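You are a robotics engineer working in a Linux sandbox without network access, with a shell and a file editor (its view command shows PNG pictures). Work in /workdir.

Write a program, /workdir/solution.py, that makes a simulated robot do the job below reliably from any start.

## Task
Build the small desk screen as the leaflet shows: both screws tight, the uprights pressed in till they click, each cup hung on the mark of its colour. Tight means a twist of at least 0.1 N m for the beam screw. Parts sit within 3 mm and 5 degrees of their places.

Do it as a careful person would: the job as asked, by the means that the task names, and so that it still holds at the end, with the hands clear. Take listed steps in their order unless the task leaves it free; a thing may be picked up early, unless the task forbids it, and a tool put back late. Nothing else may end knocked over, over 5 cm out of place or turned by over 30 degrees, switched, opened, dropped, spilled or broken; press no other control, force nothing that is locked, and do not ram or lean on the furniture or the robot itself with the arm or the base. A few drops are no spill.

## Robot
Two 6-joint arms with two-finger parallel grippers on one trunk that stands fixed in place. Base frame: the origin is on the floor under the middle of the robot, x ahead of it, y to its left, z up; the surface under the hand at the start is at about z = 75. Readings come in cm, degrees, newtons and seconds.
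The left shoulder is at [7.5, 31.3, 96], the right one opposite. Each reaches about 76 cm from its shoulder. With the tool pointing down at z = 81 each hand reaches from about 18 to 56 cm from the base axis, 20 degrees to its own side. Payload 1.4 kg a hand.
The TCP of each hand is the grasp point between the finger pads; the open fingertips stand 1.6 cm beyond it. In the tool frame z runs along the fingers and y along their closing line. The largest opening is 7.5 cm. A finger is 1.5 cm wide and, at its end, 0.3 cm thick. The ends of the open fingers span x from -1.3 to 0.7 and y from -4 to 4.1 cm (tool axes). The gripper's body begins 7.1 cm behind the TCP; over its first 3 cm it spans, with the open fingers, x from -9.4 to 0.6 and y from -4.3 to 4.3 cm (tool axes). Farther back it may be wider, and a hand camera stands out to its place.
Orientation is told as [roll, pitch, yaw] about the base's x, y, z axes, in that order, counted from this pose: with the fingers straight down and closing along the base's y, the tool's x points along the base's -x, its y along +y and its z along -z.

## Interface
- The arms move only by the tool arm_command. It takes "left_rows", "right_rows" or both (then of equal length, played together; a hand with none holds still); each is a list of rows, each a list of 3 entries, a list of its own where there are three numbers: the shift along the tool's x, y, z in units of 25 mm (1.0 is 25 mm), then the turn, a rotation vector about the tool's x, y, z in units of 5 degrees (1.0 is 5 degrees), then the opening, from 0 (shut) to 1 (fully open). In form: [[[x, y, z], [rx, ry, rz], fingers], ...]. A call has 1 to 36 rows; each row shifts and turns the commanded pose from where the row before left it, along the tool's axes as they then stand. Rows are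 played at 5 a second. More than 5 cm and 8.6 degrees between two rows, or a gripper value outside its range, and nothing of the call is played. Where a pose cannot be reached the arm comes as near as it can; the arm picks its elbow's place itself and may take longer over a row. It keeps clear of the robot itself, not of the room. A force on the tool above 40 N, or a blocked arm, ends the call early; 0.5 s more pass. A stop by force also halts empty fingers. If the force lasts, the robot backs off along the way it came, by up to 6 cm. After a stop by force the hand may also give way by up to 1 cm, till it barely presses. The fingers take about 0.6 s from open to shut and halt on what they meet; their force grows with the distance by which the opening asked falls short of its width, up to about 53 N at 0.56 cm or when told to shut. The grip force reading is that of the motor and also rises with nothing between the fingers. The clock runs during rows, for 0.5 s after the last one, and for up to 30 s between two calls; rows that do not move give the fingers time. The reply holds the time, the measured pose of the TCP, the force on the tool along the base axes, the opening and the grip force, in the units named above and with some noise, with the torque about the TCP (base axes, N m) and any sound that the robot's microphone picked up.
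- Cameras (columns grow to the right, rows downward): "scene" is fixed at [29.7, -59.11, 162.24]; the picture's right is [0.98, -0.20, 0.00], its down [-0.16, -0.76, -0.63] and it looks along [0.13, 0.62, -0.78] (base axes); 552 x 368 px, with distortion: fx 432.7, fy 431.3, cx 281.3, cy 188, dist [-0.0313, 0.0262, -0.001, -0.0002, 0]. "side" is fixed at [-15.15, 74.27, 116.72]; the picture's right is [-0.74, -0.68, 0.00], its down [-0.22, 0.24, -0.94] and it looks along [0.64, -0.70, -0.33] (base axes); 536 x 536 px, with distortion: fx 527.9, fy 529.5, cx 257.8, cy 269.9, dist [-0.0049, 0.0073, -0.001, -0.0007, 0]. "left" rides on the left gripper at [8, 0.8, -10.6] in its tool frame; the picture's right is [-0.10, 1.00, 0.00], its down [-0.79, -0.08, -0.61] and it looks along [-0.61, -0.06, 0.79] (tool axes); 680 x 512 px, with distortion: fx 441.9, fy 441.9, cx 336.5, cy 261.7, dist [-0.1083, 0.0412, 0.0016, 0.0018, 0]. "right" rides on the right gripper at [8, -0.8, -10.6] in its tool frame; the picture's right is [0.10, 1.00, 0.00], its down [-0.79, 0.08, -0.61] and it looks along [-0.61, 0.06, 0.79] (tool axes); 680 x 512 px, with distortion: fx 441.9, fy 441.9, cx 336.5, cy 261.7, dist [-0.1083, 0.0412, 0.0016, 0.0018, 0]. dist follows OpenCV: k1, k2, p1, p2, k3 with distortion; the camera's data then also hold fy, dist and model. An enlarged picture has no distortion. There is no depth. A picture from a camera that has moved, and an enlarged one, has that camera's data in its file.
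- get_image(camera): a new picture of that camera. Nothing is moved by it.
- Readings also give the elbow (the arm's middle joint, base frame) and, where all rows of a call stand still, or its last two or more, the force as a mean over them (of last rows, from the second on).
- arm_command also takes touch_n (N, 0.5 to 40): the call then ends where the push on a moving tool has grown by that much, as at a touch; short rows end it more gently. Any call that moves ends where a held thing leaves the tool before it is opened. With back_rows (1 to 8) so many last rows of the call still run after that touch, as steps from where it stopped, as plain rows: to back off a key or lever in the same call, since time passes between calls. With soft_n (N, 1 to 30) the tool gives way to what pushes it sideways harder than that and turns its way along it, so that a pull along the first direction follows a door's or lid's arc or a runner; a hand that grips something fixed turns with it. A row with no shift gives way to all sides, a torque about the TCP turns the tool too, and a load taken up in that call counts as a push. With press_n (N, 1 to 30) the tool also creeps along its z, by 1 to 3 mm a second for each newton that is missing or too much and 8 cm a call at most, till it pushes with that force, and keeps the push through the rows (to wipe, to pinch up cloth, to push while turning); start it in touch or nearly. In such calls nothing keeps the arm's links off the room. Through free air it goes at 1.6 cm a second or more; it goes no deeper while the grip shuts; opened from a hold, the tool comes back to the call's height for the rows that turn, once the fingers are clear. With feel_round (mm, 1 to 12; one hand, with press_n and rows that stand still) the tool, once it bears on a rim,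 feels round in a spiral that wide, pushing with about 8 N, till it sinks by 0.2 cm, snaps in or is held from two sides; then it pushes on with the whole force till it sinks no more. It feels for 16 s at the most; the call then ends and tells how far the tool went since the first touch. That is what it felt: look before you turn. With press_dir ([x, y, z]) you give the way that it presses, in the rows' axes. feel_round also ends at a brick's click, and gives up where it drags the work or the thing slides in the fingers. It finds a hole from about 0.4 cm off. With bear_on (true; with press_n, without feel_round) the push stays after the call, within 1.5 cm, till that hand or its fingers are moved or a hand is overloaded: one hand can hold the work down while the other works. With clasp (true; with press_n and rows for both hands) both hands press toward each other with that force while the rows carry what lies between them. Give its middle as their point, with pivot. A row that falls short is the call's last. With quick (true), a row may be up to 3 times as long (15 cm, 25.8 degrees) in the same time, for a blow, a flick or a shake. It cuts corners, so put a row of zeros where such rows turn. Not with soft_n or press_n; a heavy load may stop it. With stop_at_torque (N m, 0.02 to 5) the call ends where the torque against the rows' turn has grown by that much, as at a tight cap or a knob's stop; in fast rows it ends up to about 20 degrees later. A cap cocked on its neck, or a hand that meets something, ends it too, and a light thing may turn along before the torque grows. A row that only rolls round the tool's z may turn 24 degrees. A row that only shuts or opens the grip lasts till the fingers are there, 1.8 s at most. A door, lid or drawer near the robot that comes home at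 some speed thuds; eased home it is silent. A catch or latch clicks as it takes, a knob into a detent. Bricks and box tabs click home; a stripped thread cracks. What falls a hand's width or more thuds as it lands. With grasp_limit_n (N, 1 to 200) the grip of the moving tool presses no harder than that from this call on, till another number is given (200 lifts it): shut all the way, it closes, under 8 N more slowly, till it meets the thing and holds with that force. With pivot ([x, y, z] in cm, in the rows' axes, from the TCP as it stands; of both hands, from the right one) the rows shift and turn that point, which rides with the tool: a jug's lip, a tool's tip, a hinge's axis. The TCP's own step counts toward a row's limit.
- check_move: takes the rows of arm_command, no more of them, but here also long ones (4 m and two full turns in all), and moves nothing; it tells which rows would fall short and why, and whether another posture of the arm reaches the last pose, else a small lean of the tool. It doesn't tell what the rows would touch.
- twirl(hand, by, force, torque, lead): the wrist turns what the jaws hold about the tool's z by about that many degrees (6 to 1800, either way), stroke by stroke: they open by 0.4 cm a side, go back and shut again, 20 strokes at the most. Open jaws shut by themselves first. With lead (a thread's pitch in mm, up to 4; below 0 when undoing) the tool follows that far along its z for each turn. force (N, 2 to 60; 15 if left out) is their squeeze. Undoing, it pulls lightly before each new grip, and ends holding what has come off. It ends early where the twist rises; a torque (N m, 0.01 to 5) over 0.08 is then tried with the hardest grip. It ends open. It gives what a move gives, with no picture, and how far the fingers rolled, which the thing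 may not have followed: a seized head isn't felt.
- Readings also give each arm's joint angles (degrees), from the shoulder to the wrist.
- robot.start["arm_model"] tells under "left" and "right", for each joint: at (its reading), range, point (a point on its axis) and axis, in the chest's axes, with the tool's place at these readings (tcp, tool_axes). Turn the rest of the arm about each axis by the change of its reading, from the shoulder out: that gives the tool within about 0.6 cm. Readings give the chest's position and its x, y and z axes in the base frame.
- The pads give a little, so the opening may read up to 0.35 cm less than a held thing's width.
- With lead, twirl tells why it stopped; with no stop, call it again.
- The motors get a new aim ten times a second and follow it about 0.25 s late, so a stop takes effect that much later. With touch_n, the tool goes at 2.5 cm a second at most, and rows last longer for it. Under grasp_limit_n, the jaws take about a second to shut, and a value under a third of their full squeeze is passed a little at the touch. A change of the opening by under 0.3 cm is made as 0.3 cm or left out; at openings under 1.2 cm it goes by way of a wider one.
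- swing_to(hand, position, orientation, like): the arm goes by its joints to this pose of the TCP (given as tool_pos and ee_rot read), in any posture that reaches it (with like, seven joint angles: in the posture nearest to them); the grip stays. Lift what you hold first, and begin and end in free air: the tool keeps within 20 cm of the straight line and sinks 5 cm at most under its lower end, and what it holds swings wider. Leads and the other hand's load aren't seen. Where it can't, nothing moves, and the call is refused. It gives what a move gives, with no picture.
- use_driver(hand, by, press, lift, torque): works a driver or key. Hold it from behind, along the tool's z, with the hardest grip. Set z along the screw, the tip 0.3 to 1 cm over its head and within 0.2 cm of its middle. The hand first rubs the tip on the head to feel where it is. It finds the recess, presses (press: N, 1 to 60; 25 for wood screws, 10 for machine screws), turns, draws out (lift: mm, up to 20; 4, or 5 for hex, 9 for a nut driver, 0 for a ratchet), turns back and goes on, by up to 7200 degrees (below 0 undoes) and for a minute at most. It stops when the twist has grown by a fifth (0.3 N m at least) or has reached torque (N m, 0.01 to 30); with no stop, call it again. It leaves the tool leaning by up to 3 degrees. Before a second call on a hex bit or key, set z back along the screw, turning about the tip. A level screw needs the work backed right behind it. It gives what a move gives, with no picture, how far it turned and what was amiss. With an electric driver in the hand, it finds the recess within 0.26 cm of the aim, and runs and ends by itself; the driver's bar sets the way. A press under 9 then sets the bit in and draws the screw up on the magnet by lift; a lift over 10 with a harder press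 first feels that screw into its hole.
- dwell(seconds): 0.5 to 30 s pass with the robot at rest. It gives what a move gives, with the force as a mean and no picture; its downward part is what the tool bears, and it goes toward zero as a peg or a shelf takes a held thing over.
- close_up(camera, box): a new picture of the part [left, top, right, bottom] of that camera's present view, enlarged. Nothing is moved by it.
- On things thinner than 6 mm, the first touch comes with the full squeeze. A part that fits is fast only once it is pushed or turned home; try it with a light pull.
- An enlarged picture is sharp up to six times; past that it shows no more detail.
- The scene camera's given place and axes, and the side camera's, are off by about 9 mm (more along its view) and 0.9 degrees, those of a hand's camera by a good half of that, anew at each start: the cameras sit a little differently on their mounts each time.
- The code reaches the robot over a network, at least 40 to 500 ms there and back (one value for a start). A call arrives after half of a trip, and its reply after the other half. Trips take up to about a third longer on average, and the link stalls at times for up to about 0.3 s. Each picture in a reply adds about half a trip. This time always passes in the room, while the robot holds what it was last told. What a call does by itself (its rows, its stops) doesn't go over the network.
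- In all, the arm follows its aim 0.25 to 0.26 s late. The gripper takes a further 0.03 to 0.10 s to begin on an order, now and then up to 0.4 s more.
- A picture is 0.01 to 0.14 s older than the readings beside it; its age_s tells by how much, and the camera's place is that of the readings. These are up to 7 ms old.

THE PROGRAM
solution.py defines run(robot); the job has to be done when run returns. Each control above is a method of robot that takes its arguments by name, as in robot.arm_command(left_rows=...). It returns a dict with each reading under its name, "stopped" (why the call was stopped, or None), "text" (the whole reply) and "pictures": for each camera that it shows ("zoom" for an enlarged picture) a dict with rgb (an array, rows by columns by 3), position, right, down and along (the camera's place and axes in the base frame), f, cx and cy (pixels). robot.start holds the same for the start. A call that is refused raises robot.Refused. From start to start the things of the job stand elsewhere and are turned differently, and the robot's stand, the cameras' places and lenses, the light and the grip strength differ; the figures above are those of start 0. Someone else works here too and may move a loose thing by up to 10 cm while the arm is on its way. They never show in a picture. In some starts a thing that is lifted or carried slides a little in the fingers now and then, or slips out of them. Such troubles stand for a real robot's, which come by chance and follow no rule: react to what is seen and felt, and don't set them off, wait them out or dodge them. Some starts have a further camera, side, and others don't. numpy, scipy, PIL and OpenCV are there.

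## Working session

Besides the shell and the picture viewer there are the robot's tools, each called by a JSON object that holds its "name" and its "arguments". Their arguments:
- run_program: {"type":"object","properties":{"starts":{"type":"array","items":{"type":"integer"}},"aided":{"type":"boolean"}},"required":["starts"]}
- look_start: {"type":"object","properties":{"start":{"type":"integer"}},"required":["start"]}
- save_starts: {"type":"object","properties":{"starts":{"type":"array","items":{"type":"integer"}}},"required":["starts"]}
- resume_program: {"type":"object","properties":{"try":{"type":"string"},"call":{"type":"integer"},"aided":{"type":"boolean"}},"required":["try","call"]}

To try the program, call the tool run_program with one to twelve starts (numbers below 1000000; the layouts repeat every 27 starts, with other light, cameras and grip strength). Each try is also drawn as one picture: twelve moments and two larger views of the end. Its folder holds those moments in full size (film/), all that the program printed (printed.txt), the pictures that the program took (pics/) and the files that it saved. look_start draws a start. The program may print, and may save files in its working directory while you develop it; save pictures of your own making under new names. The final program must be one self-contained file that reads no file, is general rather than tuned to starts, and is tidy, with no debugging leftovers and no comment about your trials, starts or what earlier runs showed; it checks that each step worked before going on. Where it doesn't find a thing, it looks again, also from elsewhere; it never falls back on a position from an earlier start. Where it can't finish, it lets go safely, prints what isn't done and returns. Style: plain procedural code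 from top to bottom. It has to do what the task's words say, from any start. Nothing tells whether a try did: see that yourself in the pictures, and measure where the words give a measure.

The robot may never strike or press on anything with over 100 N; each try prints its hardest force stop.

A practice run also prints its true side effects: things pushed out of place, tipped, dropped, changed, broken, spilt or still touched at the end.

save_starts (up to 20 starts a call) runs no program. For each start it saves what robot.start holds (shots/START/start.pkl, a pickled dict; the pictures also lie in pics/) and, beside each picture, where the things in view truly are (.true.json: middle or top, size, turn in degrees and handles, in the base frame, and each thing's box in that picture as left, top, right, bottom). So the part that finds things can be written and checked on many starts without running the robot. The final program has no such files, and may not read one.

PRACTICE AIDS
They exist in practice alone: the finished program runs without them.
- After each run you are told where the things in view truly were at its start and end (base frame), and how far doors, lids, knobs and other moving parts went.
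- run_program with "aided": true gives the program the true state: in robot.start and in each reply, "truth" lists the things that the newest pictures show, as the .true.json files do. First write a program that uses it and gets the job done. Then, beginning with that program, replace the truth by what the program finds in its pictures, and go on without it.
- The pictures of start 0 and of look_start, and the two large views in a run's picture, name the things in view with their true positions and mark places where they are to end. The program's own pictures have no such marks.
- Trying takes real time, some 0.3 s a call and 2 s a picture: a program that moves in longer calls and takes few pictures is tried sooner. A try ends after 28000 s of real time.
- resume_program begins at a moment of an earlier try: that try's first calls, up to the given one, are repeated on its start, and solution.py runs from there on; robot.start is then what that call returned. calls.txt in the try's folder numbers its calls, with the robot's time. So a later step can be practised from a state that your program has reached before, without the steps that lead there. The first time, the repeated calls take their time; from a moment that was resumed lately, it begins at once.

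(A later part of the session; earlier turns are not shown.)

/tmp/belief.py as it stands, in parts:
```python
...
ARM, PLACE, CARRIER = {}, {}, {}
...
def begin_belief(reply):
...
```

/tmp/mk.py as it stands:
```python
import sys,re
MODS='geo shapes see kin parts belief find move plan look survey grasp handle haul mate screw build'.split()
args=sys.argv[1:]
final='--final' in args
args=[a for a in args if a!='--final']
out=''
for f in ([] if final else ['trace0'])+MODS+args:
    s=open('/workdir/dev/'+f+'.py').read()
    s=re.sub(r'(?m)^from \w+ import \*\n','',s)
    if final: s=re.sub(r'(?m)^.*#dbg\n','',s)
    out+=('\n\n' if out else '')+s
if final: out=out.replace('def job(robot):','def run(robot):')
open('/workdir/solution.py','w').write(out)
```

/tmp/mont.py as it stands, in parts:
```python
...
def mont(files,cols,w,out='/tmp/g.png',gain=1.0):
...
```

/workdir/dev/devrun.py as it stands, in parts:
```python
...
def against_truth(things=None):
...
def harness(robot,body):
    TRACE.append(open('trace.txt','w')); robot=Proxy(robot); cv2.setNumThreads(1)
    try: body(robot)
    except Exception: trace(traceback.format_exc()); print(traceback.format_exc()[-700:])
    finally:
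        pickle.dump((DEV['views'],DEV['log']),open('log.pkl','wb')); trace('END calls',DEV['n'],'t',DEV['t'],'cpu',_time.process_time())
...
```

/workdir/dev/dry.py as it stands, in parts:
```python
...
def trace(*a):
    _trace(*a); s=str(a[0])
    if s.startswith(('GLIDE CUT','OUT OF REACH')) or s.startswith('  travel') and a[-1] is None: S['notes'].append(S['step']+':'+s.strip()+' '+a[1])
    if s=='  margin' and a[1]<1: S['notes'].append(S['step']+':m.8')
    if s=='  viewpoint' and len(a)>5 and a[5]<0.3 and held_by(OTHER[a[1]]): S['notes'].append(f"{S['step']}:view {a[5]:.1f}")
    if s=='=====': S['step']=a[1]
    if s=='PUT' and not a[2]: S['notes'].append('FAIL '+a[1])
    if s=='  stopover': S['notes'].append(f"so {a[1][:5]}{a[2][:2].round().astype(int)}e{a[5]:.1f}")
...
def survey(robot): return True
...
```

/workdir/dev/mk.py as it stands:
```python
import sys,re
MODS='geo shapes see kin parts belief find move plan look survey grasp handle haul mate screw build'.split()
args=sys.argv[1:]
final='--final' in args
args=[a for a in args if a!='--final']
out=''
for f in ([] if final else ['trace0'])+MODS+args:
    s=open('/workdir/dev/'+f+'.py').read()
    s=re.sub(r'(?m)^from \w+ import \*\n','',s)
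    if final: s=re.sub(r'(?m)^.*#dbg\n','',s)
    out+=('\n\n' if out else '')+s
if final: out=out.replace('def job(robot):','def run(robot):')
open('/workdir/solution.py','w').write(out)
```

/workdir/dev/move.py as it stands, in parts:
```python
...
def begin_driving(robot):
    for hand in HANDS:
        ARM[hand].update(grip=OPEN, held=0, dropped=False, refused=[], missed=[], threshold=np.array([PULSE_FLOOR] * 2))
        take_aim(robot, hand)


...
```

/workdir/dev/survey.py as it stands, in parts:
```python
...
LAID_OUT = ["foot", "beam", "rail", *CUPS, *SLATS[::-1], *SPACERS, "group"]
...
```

View /workdir/runs/046_start91/film/02_130s.png

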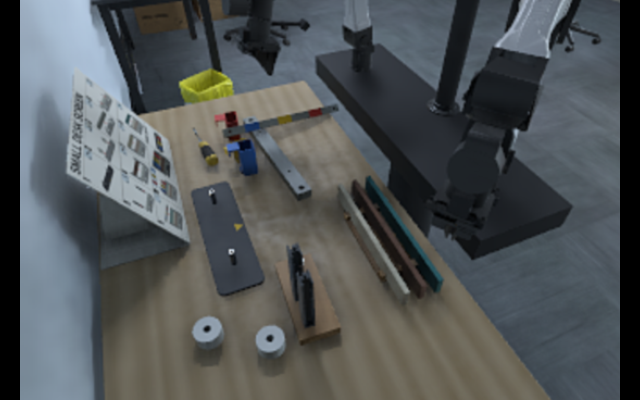

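```bash
cd /workdir/dev; python3 - <<'E'
import mont
d='/workdir/runs/046_start91/pics/'
mont.mont([d+f+'.png' for f in '060_right 068_right 078_right 081_right 085_left 088_left 096_left 099_left 110_left'.split()],3,450)
E
cat grasp.py
```

```text
from survey import *
# ---------------------------------------------------------------- choosing how to hold a part

WORKABLE, COMFORTABLE, HOPELESS = 1.0, 4.0, -15.0
ROUGH, FINE_BEND = (4, 0), 60
PARKING = np.array([[20.5, -50], [66, 64]])
MEETING = np.array([[26, -25, 84], [56, 25, 112]])


def grasp_pose(point, heading, lean):
    """The tool at a point of a part, closing across the heading and leaning so that the fingers point along it."""
    return shift(*point) @ spin(Z, heading) @ spin(Y, -lean) @ pose(DOWN)


def tip_depth(lean):
    """How far the lowest corner of the fingers lies below the TCP."""
    return 1.65 * np.cos(np.radians(lean)) + 0.72 * abs(np.sin(np.radians(lean)))


def has_fallen(name):
    return tilt_of(where(name)) > 20


def body_of(name):
    """Two opposite corners of the plain block by which a part can be pinched."""
    if name in CUPS:
        half, length, top = CUPS[name]
        return (-half, -length, 0), (half, length - HOOK, top - 0.4)
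    return ((-1.39, -1.05, 0), (1.39, 1.05, 14)) if name in UPRIGHTS else SHAPES[name]["solids"][0][:2]


def rescue_grasps(name):
    """Ways to pinch a fallen part from above, across each of its level sides that fits between the fingers."""
    turns = [spin(X, 90), spin(X, -90), spin(X, 180), spin(Y, 90), spin(Y, -90)]
    level = max(turns, key=lambda T: T[2, :3] @ where(name)[2, :3])
    corners, ways = apply(level, body_of(name)), []
    size = np.ptp(corners, axis=0)
    for heading, lean, along in product(range(0, 360, 90), range(-50, 51, 10), (-1, -0.5, 0, 0.5, 1)):
        length, width, _ = abs(turn(Z, heading) @ size)
        height = max(tip_depth(lean) + 0.25, size[2] / 2 + 0.3) - size[2] / 2
        point = corners.mean(0) + turn(Z, heading) @ (along * min(length / 4, 7), 0, height)
        if width < 6:
            ways.append((inverse(level) @ grasp_pose(point, heading, lean), round(width, 2), 2 + abs(lean) / 30 + abs(along)))
    return ways


def grasps_of(name):
    """Ways to hold a part, each as the tool's pose on it, the width between the fingers and how much it is disliked."""
    kind, ways = kind_of(name), rescue_grasps(name) if has_fallen(name) else []
    if kind == "foot":
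        for heading, lean in product(range(0, 360, 10), range(0, 51, 5)):
            ways.append((grasp_pose((STUD, 0, tip_depth(lean) + 1.3), heading, lean) @ shift(0.3), 1.2, lean / 20))
    if kind == "spacer":
        for heading, lean, back in product(range(0, 360, 10), range(0, 56, 5), (0, 0.6)):
            point = turn(Z, heading) @ (-back - 0.8 * np.sin(np.radians(lean)), 0, tip_depth(lean) + 0.4 + lean / 60)
            ways.append((grasp_pose(point, heading, lean), 5.2, lean / 12 + 4 * back))
    if kind == "screw":
        for heading, lean in product(range(0, 360, 10), (0, 8, 16)):
            point = turn(Z, heading) @ (-1.5 * np.sin(np.radians(lean)), 0, 1.65 * np.cos(np.radians(lean)) - 0.1)
            ways.append((grasp_pose(point, heading, lean), 1.1, lean / 3))
    if kind == "upright":
        for heading, lean, height in product((0, 180), range(-20, 61, 10), (7, 8.5, 10, 12)):
            ways.append((grasp_pose((0, 0, height), heading, lean), 2.05, abs(lean) / 20 + height / 5))
    if kind in ("beam", "rail", "slat"):
        width, spare, far = {"beam": (4.0, 0.35, 2), "rail": (2.2, 0.25, 6), "slat": (1.2, 1.4, 6)}[kind]
        for heading, lean, along in product((0, 180), range(-30, 41, 5), range(-far, far + 1, 2)):
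            ways.append((grasp_pose((along, 0, tip_depth(lean) + spare), heading, lean), width, abs(lean) / 15 + 3 * abs(along) / far))
    if kind == "cup":
        half, length, top = CUPS[name]
        for heading, lean, depth in product((0, 180), range(-50, 51, 10), (0.3, 1.3)):
            ways.append((grasp_pose((0, -HOOK / 2, top - 0.4 - depth), heading + 90, lean), 2 * half, abs(lean) / 20))
            ways.append((grasp_pose((0, 0.14 - length, top - 0.4 - depth), heading, lean), 0.28, 1 + abs(lean) / 20))
    return np.array([way[0] for way in ways]), np.array([way[1] for way in ways]), np.array([way[2] for way in ways])


def likenesses(name, step=10):
    """The turns of a part that leave it looking the same; a round one is turned by steps."""
    return np.array([spin(Z, angle) for angle in range(0, 360, SHAPES[name]["period"] or step)])


def opening_for(width):
    return min(OPEN, width + 1.4 + width / 12)


def joint_ease(hand, tools, needs):
    """The joint readings at each of many tool poses, and how good the room of the joints is there and higher up.

    The needs are that rise and the bend of the elbow; a straighter arm follows small orders badly.
    """
    rise, bend = needs
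    (reads, room), (raised, raised_room) = reading_for(hand, tools), reading_for(hand, shift(z=rise) @ tools)
    room = np.minimum(room, raised_room + 2)
    most = np.clip(8 - (bend - np.minimum(reads, raised)[..., 2]) / 3, 1.5, 8)
    return reads, np.minimum(room / 2 - 4 * np.maximum(5 - room, 0), most)


def tool_ease(hand, tools, widths, groups, needs):
    """How easy each of many tool poses is, for the joints and for the distance from things."""
    reads, ease = joint_ease(hand, tools, needs)
    widths = np.broadcast_to(widths, ease.shape)
    for width in np.unique(widths[ease > -8]):
        these = (ease > -8) & (widths == width)
        ease[these] += 20 * np.minimum(clearance(hand, reads[these], opening_for(width), groups, others=[]) - 0.05, 0)
    return ease


def appeal(ease, dislike):
    return ease - dislike - np.maximum(COMFORTABLE - ease, 0) - 30 * (ease < WORKABLE)


def choose_grasp(hand, name, goals, needs, skip=()):
    """The best way for a hand to take a part that is to end at one of the goals."""
    tools, widths, dislike = grasps_of(name)
    for missed in ARM[hand]["missed"]:
        apart = inverse(missed) @ where(name) @ tools
        dislike = dislike + 4 * ((np.linalg.norm(apart[:, :3, 3], axis=1) < 3) & (np.trace(apart, 0, 1, 2) > 3.9))
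    first = tool_ease(hand, where(name) @ tools, widths, surroundings(hand, skip), ROUGH)
    good = np.argsort(-appeal(first, dislike))[:max(12, 600 // len(goals))]
    second = tool_ease(hand, goals[:, None] @ tools[good], widths[good], surroundings(hand, [name, *skip]), needs)
    appeals = appeal(np.minimum(first[good], second), dislike[good])
    goal, way = np.unravel_index(np.argmax(appeals + 0.2 * (first[good] + second)), appeals.shape)
    trace("  grasp", hand, name, "appeal", appeals[goal, way], first[good[way]], second[goal, way], "at", tools[good[way]][:3, 3], "lean", tilt_of(tools[good[way]] @ pose(DOWN)), widths[good[way]], "elbow", [reading_for(hand, shift(z=up) @ goals[goal] @ tools[good[way]])[0][2] for up in (0, needs[0])])  #dbg
    return {"hand": hand, "tool": tools[good[way]], "width": widths[good[way]], "goal": goals[goal], "appeal": appeals[goal, way]}


def best_grasp(name, goals, needs):
    return max((choose_grasp(hand, name, goals, needs) for hand in HANDS), key=lambda grasp: grasp["appeal"])


def free_places(name, ways, groups, swept=None, count=40000):
    """Places on the table where a part may be put down, clear of things and of the swept spheres, and how much each is disliked."""
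    cells = np.stack(np.meshgrid(*(np.arange(low, high) for low, high in PARKING.T), TABLE + np.array([1, 5]), indexing="ij"), -1)
    space = np.min([thing_distance(cells, *group) for group in groups], 0)
    if swept:
        space = np.minimum(space, sphere_distance(cells, swept[0][::3], swept[1][::3]) - 1)
    space = np.pad(space.min(2), 1)
    here, points = where(name), outer_points(name)
    places = np.c_[RANDOM.uniform(*PARKING, (count, 2)), RANDOM.normal(size=count) * RANDOM.choice([15, 120], count)]
    poses = flat_poses(places + [0, 0, yaw_of(here)]) @ np.array(ways)[RANDOM.integers(len(ways), size=count)]
    points = points[RANDOM.permutation(len(points))[:60]] @ poses[:, :2, :3].swapaxes(1, 2) + poses[:, None, :2, 3]
    index = np.clip(points - PARKING[0] + 1.5, 0, np.array(space.shape) - 1).astype(int)
    nearest = space[index[..., 0], index[..., 1]].min(1)
    cost = np.hypot(*(places[:, :2] - here[:2, 3]).T) / 30 + np.maximum(5 - nearest, 0) + np.maximum(23 - points[..., 0].min(1), 0) / 2
    free = np.flatnonzero(nearest > 2)
    return poses[free], cost[free]


def handy_grasps(hand, name, place, groups, needs, turns):
    """Some good grasps of a part at this place, the more varied if it has fallen, and the same for each of its turns.

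    They are given as tool poses, widths, dislikes and ease.
    """
    tools, widths, dislike = grasps_of(name)
    ease = tool_ease(hand, place @ tools, widths, groups, needs)
    good, count = np.flatnonzero(ease > WORKABLE), 40 if has_fallen(name) else 10
    good = good[np.argsort(RANDOM.normal(size=len(good)) * count / 20 - appeal(ease, dislike)[good])[:count]]
    return np.reshape(turns[:, None] @ tools[good], (-1, 4, 4)), *(np.tile(column[good], len(turns)) for column in (widths, dislike, ease))


def leg_appeal(poses, ways, groups=None):
    """For each of these poses of a part, the appeal of the best of the grasps of each hand, among these things if given."""
    appeals = [np.full(len(poses), -35.0)]
    for hand, (tools, widths, dislike, ease) in ways.items():
        if len(tools):
            tools = poses[:, None] @ tools
            too_flat = tools[..., 2, 2] > -0.55
            here = tool_ease(hand, tools, widths, groups, ROUGH) if groups else joint_ease(hand, tools, ROUGH)[1] - 30 * too_flat
            appeals.append(appeal(np.minimum(here, ease), dislike).max(1))
    return np.max(appeals, 0)


def choose_stopover(name, ways, seat, needs, swept=None, ahead=()):
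    """A place on the table to which a part can be brought now, and from which it can later go to its seat, and its appeal.

    By that time the groups of solids ahead stand on the table, too.
    """
    now, later = surroundings(None, [name]), surroundings(None, [name]) + list(ahead)
    poses, cost = (column[:2500] for column in free_places(name, ways, surroundings(None, [name, "table"]) + list(ahead), swept))
    if not len(poses):
        return None, -99
    turns = likenesses(name, 90)
    fetching = {hand: handy_grasps(hand, name, where(name), surroundings(hand), ROUGH, turns) for hand in HANDS}
    seating = {hand: handy_grasps(hand, name, seat, surroundings(hand, list(PLACE) if ahead else [name]), needs, turns) for hand in HANDS}
    best = np.argsort(cost + RANDOM.uniform(0, 5, len(cost)) - leg_appeal(poses, fetching) - leg_appeal(poses, seating))[:100]
    first, second = leg_appeal(poses[best], fetching, now), leg_appeal(poses[best], seating, later)
    choice = np.argmax(first + second - cost[best])
    trace("  stopover", name, poses[best[choice]][:3, 3], yaw_of(poses[best[choice]]), "appeal", min(first[choice], second[choice]), first[choice], second[choice], "cost", cost[best[choice]], len(poses))  #dbg
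    return poses[best[choice]], min(first[choice], second[choice])


def fitting_pairs(first, second):
    """The pairs of grasps, one from each of two lists, that leave room for both hands."""
    hands = [[[column[:HAND_SPHERES] for column in body_spheres([tool] * 7, opening_for(width))] for tool, width in zip(*ways[:2])]
             for ways in (first, second)]
    points, radii = (np.array(column) for column in zip(*hands[1]))
    return np.argwhere([(sphere_distance(points, *spheres) - radii).min(1) > 1.2 for spheres in hands[0]])


def meeting_clearance(name, meeting, grasps):
    """How near the arms come to things and to each other while both have their fingers round a part at this pose."""
    nearest, bodies = [], []
    for hand, tool, width in ((grasp["hand"], grasp["tool"], opening_for(grasp["width"])) for grasp in grasps):
        read, load = reading_for(hand, meeting @ tool)[0], apply(inverse(tool), outer_points(name))
        nearest.append(clearance(hand, read[None], width, surroundings(hand, [name]), load, [])[0] - 2.5)
        bodies.append(body_spheres(arm_frames(hand, read), width))
    return min(*nearest, (sphere_distance(bodies[0][0], *bodies[1]) - bodies[0][1]).min() - 1)


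def choose_meeting(giver, name, seat, needs, count=60000):
    """How a hand can lift a fallen part and pass it to the other, which takes it as the seat demands.

    Gives the two grasps, the first with the part's pose in the air as its goal, or None.
    """
    taker, turns = OTHER[giver], likenesses(name, 90)
    giving = handy_grasps(giver, name, where(name), surroundings(giver), ROUGH, turns[:1])
    taking = handy_grasps(taker, name, seat, surroundings(taker, [name]) + [(seat, SHAPES[name]["solids"])], needs, turns)
    pairs = fitting_pairs(giving, taking) if len(giving[0]) and len(taking[0]) else []
    if not len(pairs):
        return None
    reads = np.c_[SIDE[giver] * RANDOM.uniform(-70, 0, count), RANDOM.uniform(LOWEST + 12, HIGHEST - 12, (count, 6))[:, 1:]]
    tools = link_frames(giver, reads)[6]
    tools = tools[((tools[:, :3, 3] > MEETING[0]) & (tools[:, :3, 3] < MEETING[1])).all(1)].repeat(5, 0)
    first, second = pairs[RANDOM.integers(len(pairs), size=len(tools))].T
    poses = tools @ np.linalg.inv(giving[0][first])
    ease = [joint_ease(giver, tools, ROUGH)[1], joint_ease(taker, poses @ taking[0][second], ROUGH)[1], giving[3][first], taking[3][second]]
    appeals = appeal(np.min(ease, 0), (giving[2][first] + taking[2][second]) / 2)
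    trace("  meetings", len(pairs), (appeals > HOPELESS).sum(), (appeals > 0).sum())  #dbg
    best = np.argsort(poses[:, 2, 3] / 10 + RANDOM.normal(size=len(poses)) - appeals)[:2000]
    load = outer_points(name)[::3] @ poses[best, :3, :3].swapaxes(1, 2) + poses[best, None, :3, 3]
    clear = np.min([thing_distance(load, *group).min(1) for group in surroundings(None, [name])], 0) > 3
    for k in best[clear & (appeals[best] > HOPELESS)][:250]:
        goal = seat @ inverse(turns[second[k] * len(turns) // len(taking[0])])
        grasps = [{"hand": giver, "tool": giving[0][first[k]], "width": giving[1][first[k]], "goal": poses[k], "appeal": appeals[k]},
                  {"hand": taker, "tool": taking[0][second[k]], "width": taking[1][second[k]], "goal": goal}]
        if meeting_clearance(name, poses[k], grasps) > 0.1:
            trace("  meeting", giver, name, poses[k][:3, 3], appeals[k], [(grasp["tool"][:3, 3], grasp["width"]) for grasp in grasps])  #dbg
            return grasps
    return None


def way_out(hand, tool, width, groups):
    """A pose some way up and back from this one that is clear of things, with a clear line and a view between the two."""
    ends = [shift(z=up) @ tool @ shift(z=-back) for up, back in product((0, 2, 4, 6, 8, 11), repeat=2) if 3 < up + back < 15]
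    ways = [straight_way(hand, tool, end, 8) for end in ends]
    clear = clearance(hand, np.vstack([reads for reads, _ in ways]), width, groups).reshape(len(ends), 8)
    room = np.array([room.min() for _, room in ways])
    length = np.array([pose_distance(tool, end) for end in ends])
    merit = 8 * np.minimum(clear.min(1), 0.3) + 1.5 * np.minimum(clear[:, -1], 2.2) + np.minimum(room, 6) / 2 + np.minimum(room - 1, 0) * 3
    sight = np.array([apply(inverse(end @ ARM[hand]["mount"]), tool[:3, 3]) for end in ends])
    framed = (abs(sight[:, :2]) < sight[:, 2:] * [0.6, 0.45]).all(1)
    return ends[np.argmax(merit + 2.5 * framed - length / 10)]
```

View /tmp/g.png

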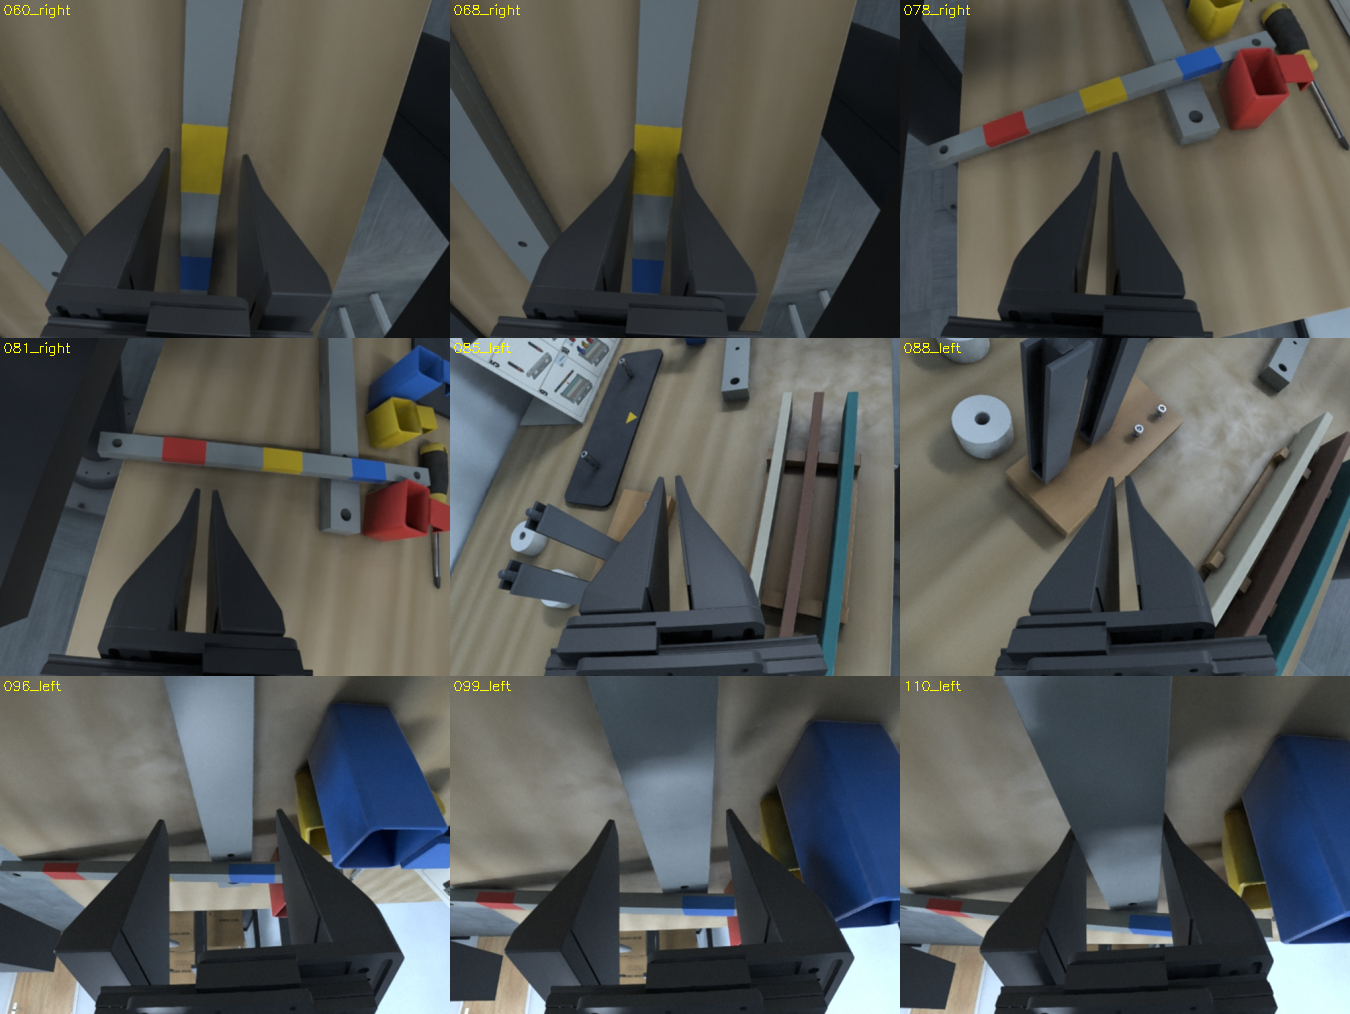

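```bash
cd /workdir/dev; cat > x6.py <<'E'
def body(robot):
    begin_belief(robot.start); begin_driving(robot); ok=survey(robot); robot.get_image(camera='scene'); trace('RESULT',ok,[n for n in LAID_OUT if n not in PLACE],against_truth())
def run(robot): harness(robot,body)
E
python3 mk.py devrun x6; cat parts.py; python3 - <<'E'
import mont
d='/workdir/runs/046_start25/pics/'
mont.mont([d+f+'.png' for f in '013_left 018_right 022_left 026_right 030_left 034_left 038_left 042_left 046_left'.split()],3,450)
E
```

```text
from kin import *
# ---------------------------------------------------------------- the parts of the kit
# Each part has its origin in the middle of the face that it rests on; long parts lie along x.
# The screen's front is on the foot's -y side, and a cup's hook points along the cup's +y.

STUD, POST, MARK = 10.0, 17.2, 10.5
CUPS = {"pen": (2.3, 3.35, 8.9), "clip": (2.5, 3.35, 5.4), "note": (2.9, 3.15, 6.9)}
HOOK, LIP = 2.68, 0.36
SPACERS, SCREWS, UPRIGHTS = ("spacer 1", "spacer 2"), ("screw 1", "screw 2"), ("upright 1", "upright 2")
SLATS = ("brown slat", "beige slat", "teal slat")
FITTINGS = {"screw 1": shift(7.26, -1.5, 3), "screw 2": shift(3.26, -1.5, 3),
            "upright 1": shift(-0.26, 1.5, 2.8), "upright 2": shift(-6.26, 1.5, 2.8)}


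def end_patches(colour, near, far, half, z):
    """Patches on the top of a long part: one all along it and one at each end."""
    return [patch(colour, (a, -half, z), (b, half, z)) for a, b in ((-far, far), (-far, -near), (near, far))]


def foot_shape():
    mark = [(-1.3, -2.69, 0.8), (1.3, -2.69, 0.8), (0, -4.62, 0.8)]
    edges = [rounded_rim((-17, 17), (-5, 5), 1.56, 0.8, Z, 0.13), rounded_rim((-17, 17), (-5, 5), 1.56, 0, -Z, 0.13, 0.3)]
    edges += [line(mark[i], mark[i - 1]) for i in range(3)]
    for x in (-STUD, STUD):
        edges += [rod(x, 0, 0.6, 0.8, 4.6, 0.5), ring((x, 0, 4.79), 0.6, radius=0.16), ring((x, 0, 4.79), 0.29, hole=True)]
    patches = [patch("dark", (-16, -4, 0.8), (16, 4, 0.8)), patch("yellow", (-0.3, -3.7, 0.8), (0.3, -3.0, 0.8), 0.2)]
    return shape([box((-17, -5, 0), (17, 5, 0.8))] + [drum(x, 0, 0.6, 0, 4.8) for x in (-STUD, STUD)], edges, patches)


def spacer_shape():
    edges = [ring((0, 0, 3), 2.6, radius=0.045), ring((0, 0, 0), 2.6, -Z, radius=0.045, weight=0.5), rod(0, 0, 2.6, 0, 3),
             ring((0, 0, 3), 0.75, hole=True)]
    return shape([drum(0, 0, 2.6, 0, 3)], edges, [patch("white", (-1.7, -1.7, 3), (1.7, 1.7, 3))], 0)


def beam_shape():
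    low, high = (-19, -2, 0), (19, 2, 2.4)
    holes = [ring((s * x, 0, 2.4), size, hole=True) for s in (-1, 1) for x, size in ((POST, 0.718), (STUD, 0.34))]
    return shape([box(low, high)], [block_edges(low, high, 0.025, 0.4)] + holes, end_patches("grey", 11, 16, 1.5, 2.4), 180)


def screw_shape():
    edges = [ring((0, 0, 0.41), 0.44), ring((0, 0, 0.28), 0.55, weight=0.5), ring((0, 0, 0), 0.55, -Z), rod(0, 0, 0.55, 0, 0.3),
             rod(0, 0, 0.3, -1.95, 0), ring((0, 0, -2), 0.3, -Z, radius=0.1)]
    solids = [drum(0, 0, 0.55, 0, 0.29), drum(0, 0, 0.43, 0, 0.41), drum(0, 0, 0.29, -2, 0)]
    return shape(solids, edges, [patch("grey", (-0.3, -0.3, 0.4), (0.3, 0.3, 0.4))], 0)


def upright_shape():
    base, peg = ((-1.39, -1.05, 0), (1.39, 1.05, 0.7)), ((-0.67, -0.67, -1.8), (0.67, 0.67, 0))
    flanges = [((-1.39, -1.05, 0.7), (1.39, -0.655, 14)), ((-1.39, 0.655, 0.7), (1.39, 1.05, 14))]
    solids = [box(*block) for block in flanges + [base, peg]] + [box((-0.38, -0.7, 0), (0.38, 0.7, 14.1)), drum(0, 0, 0.4, 14, 15.2)]
    edges = np.vstack([block_edges(*block, 0.015) for block in flanges + [base, peg]])
    edges = [edges[edges[:, 2] < 13.9], rod(0, 0, 0.403, 14.3, 15.15), ring((0, 0, 15.3), 0.403, radius=0.19)]
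    edges += [line((a * 0.38, -0.655, 0.7), (a * 0.38, 0.655, 0.7), a * X, Z, weight=0.5) for a in (-1, 1)]
    for a, b in product((-1, 1), repeat=2):
        edges.append(line((a * 0.38, b * 0.655, 0.8), (a * 0.38, b * 0.655, 14), a * X, -b * Y, weight=0.5))
        edges.append(line((-1.39, a * 0.85 + b * 0.2, 14.18), (1.39, a * 0.85 + b * 0.2, 14.18), Z, b * Y, 0.13))
    return shape(solids, edges, [patch("slate", (-0.5, 0, 1), (0.5, 0, 13))], 180)


def slat_shape(colour):
    low, high = (-16.68, -0.6, 0), (16.68, 0.6, 4.4)
    return shape([box(low, high)], [block_edges(low, high, 0.12, 0.6)], end_patches(colour, 13.5, 16.3, 0.15, 4.4), 180)


def rail_shape():
    low, high = (-19, -1.1, 0), (19, 1.1, 1.4)
    edges = [block_edges(low, high, 0.025, 0.4)] + [ring((x, 0, 1.4), 0.478, hole=True) for x in (-POST, POST)]
    edges += [line((x + side, -1.1, 1.4), (x + side, 1.1, 1.4)) for x in (-MARK, 0, MARK) for side in (-2.2, 2.2)]
    patches = [patch(colour, (x - 1.7, -0.7, 1.4), (x + 1.7, 0.7, 1.4)) for colour, x in (("blue", -MARK), ("yellow", 0), ("red", MARK))]
    return shape([box(low, high)], edges, patches)


def cup_shape(name, colour):
    half, length, top = CUPS[name]
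    back, rim = length - HOOK, top - 0.4
    plate, lip = ((-1.5, back - 0.3, rim), (1.5, length, top)), ((-1.5, length - LIP, top - 1.9), (1.5, length, top))
    bumper = (-1.17, back, 0.26), (1.17, back + 0.5, 0.95)
    edges = [rounded_rim((-half, half), (-length, back), 0.51, rim, Z, 0.1),
             rounded_rim((0.3 - half, half - 0.3), (0.3 - length, back - 0.3), 0.36, rim, Z, 0.1, 0.5, True),
             rounded_rim((-half, half), (-length, back), 0.51, 0, -Z, 0.32, 0.4)]
    edges += [line((s * half, y, 0), (s * half, y, rim), s * X, out, 0.51) for s in (-1, 1) for y, out in ((-length, -Y), (back, Y))]
    for low, high in (plate, lip, bumper):
        rows = block_edges(low, high, 0.02)
        seam = (abs(rows[:, 1] - length + LIP) < 0.05) & (rows[:, 2] > top - 0.1) & (abs(rows[:, 3]) > 0.9)
        edges.append(rows[~seam])
    solids = [box(*plate), box(*lip), box(*bumper), box((0.3 - half, 0.3 - length, 0), (half - 0.3, back - 0.3, 0.4))]
    solids += [box((0.4 - half, y, 0), (half - 0.4, y + 0.28, rim - 0.03)) for y in (-length, back - 0.28)]
    solids += [box((x, 0.4 - length, 0), (x + 0.28, back - 0.4, rim - 0.03)) for x in (-half, half - 0.28)]
    return shape(solids, edges, [patch(colour, (0.8 - half, 0.8 - length, 1), (half - 0.8, back - 0.8, rim)),
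                                 patch(colour, (-1, back, top), (1, length - 0.4, top), 0.5)])


def block_shape():
    low, high = (-9.26, -4.02, 0), (9.26, 4.02, 2.2)
    return shape([box(low, high)], [block_edges(low, high, 0.05, 0.4)], [patch("wood", (1.5, -3.5, 2.2), (8.8, 3.5, 2.2))], 180)


SHAPES = {"foot": foot_shape(), "beam": beam_shape(), "rail": rail_shape(), "block": block_shape(),
          "pen": cup_shape("pen", "blue"), "clip": cup_shape("clip", "yellow"), "note": cup_shape("note", "red"),
          "teal slat": slat_shape("teal"), "brown slat": slat_shape("brown"), "beige slat": slat_shape("beige"),
          "upright 1": upright_shape(), "upright 2": upright_shape(), "spacer 1": spacer_shape(), "spacer 2": spacer_shape(),
          "screw 1": screw_shape(), "screw 2": screw_shape()}
REST = [box((-10, -5.5, -0.6), (10, 5.5, 0))] + [box((x - 0.9, -5.5, 0), (x + 0.9, 5.5, 1.4)) for x in (-9, 9)]

# Where each part belongs, in the foot's axes.
SEATS = {"spacer 1": shift(-STUD, 0, 0.8), "spacer 2": shift(STUD, 0, 0.8), "beam": shift(z=3.8),
         "screw 1": shift(-STUD, 0, 6.2), "screw 2": shift(STUD, 0, 6.2), "upright 1": shift(-POST, 0, 6.2), "upright 2": shift(POST, 0, 6.2),
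         "brown slat": shift(z=6.9), "beige slat": shift(z=11.3), "teal slat": shift(z=15.7), "rail": shift(z=20.4)}
SEATS.update({name: shift(x, (HOOK + LIP) / 2 - CUPS[name][1], 22.2 - CUPS[name][2]) for name, x in zip(CUPS, (-MARK, 0, MARK))})


def group_shape(base, riders):
    """The shape of a thing together with the parts that stand on it, each at its pose."""
    solids, edges, patches = list(SHAPES[base]["solids"]), [SHAPES[base]["edges"]], list(SHAPES[base]["patches"][:1])
    for name, T in riders.items():
        part, offset = SHAPES[name], T[:3, 3]
        rows = part["edges"].copy()
        rows[:, :12] = (rows[:, :12].reshape(-1, 4, 3) @ T[:3, :3].T).reshape(-1, 12) + np.r_[offset, np.zeros(9)]
        edges.append(rows)
        solids += [box(low + offset, high + offset, cuts @ shift(*-offset)) for low, high, cuts in part["solids"]]
        patches += [(colour, spots + offset, 0.5) for colour, spots, _ in part["patches"][:1] if np.ptp(spots) > 2]
    return shape(solids, edges, patches, 360 if riders else SHAPES[base]["period"])


def kind_of(name):
    return "slat" if name in SLATS else "cup" if name in CUPS else name.split()[0]
```

{"name": "run_program", "arguments": {"starts": [25], "aided": true}}

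```text
start 25: the program ran to its end; ended at 151 s after 78 calls; force stops 0; side effects: none; picture: runs/047_start25/film.png
truly, at the start (base frame, cm): screen foot middle [61.5, 7.0, 77.4], turned -90.0 degrees; round spacer middle [69.9, 31.0, 76.5], turned 149.0 degrees; round spacer middle [66.7, 39.8, 76.5], turned 175.0 degrees; short beam middle [41.7, -20.2, 76.2], turned -94.0 degrees; felt slat middle [36.7, 28.0, 77.8], turned -93.0 degrees; felt slat middle [40.5, 27.8, 77.8], turned -93.0 degrees; felt slat middle [32.9, 28.2, 77.8], turned -93.0 degrees; top rail middle [30.9, -10.1, 75.7], turned -97.0 degrees; pen cup middle [51.3, -10.2, 79.4], turned -101.0 degrees; clip cup middle [50.6, -25.2, 77.7], turned -93.0 degrees; note cup middle [50.1, -35.4, 78.4], turned -80.0 degrees; beam screw middle [49.6, 32.6, 77.2], turned -171.0 degrees; grooved upright middle [51.0, 42.4, 84.5], turned -81.0 degrees; beam screw middle [50.2, 28.6, 77.2], turned -171.0 degrees; grooved upright middle [52.0, 36.5, 84.5], turned -81.0 degrees; slat rest middle [36.7, 28.0, 76.0], turned -93.0 degrees
truly, at the end (base frame, cm): screen foot middle [61.5, 7.0, 77.4], turned -90.0 degrees; round spacer middle [69.9, 31.0, 76.5], turned 149.0 degrees; round spacer middle [66.7, 39.8, 76.5], turned 175.0 degrees; short beam middle [41.7, -20.2, 76.2], turned -94.0 degrees; felt slat middle [36.7, 28.0, 77.8], turned -93.0 degrees; felt slat middle [40.5, 27.8, 77.8], turned -93.0 degrees; felt slat middle [32.9, 28.2, 77.8], turned -93.0 degrees; top rail middle [30.9, -10.1, 75.7], turned -97.0 degrees; pen cup middle [51.3, -10.2, 79.4], turned -101.0 degrees; clip cup middle [50.6, -25.2, 77.7], turned -93.0 degrees; note cup middle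 [50.1, -35.4, 78.4], turned -80.0 degrees; beam screw middle [49.6, 32.6, 77.2], turned -171.0 degrees; grooved upright middle [51.0, 42.4, 84.5], turned -81.0 degrees; beam screw middle [50.2, 28.6, 77.2], turned -171.0 degrees; grooved upright middle [52.0, 36.5, 84.5], turned -81.0 degrees; slat rest middle [36.7, 28.0, 76.0], turned -93.0 degrees
```

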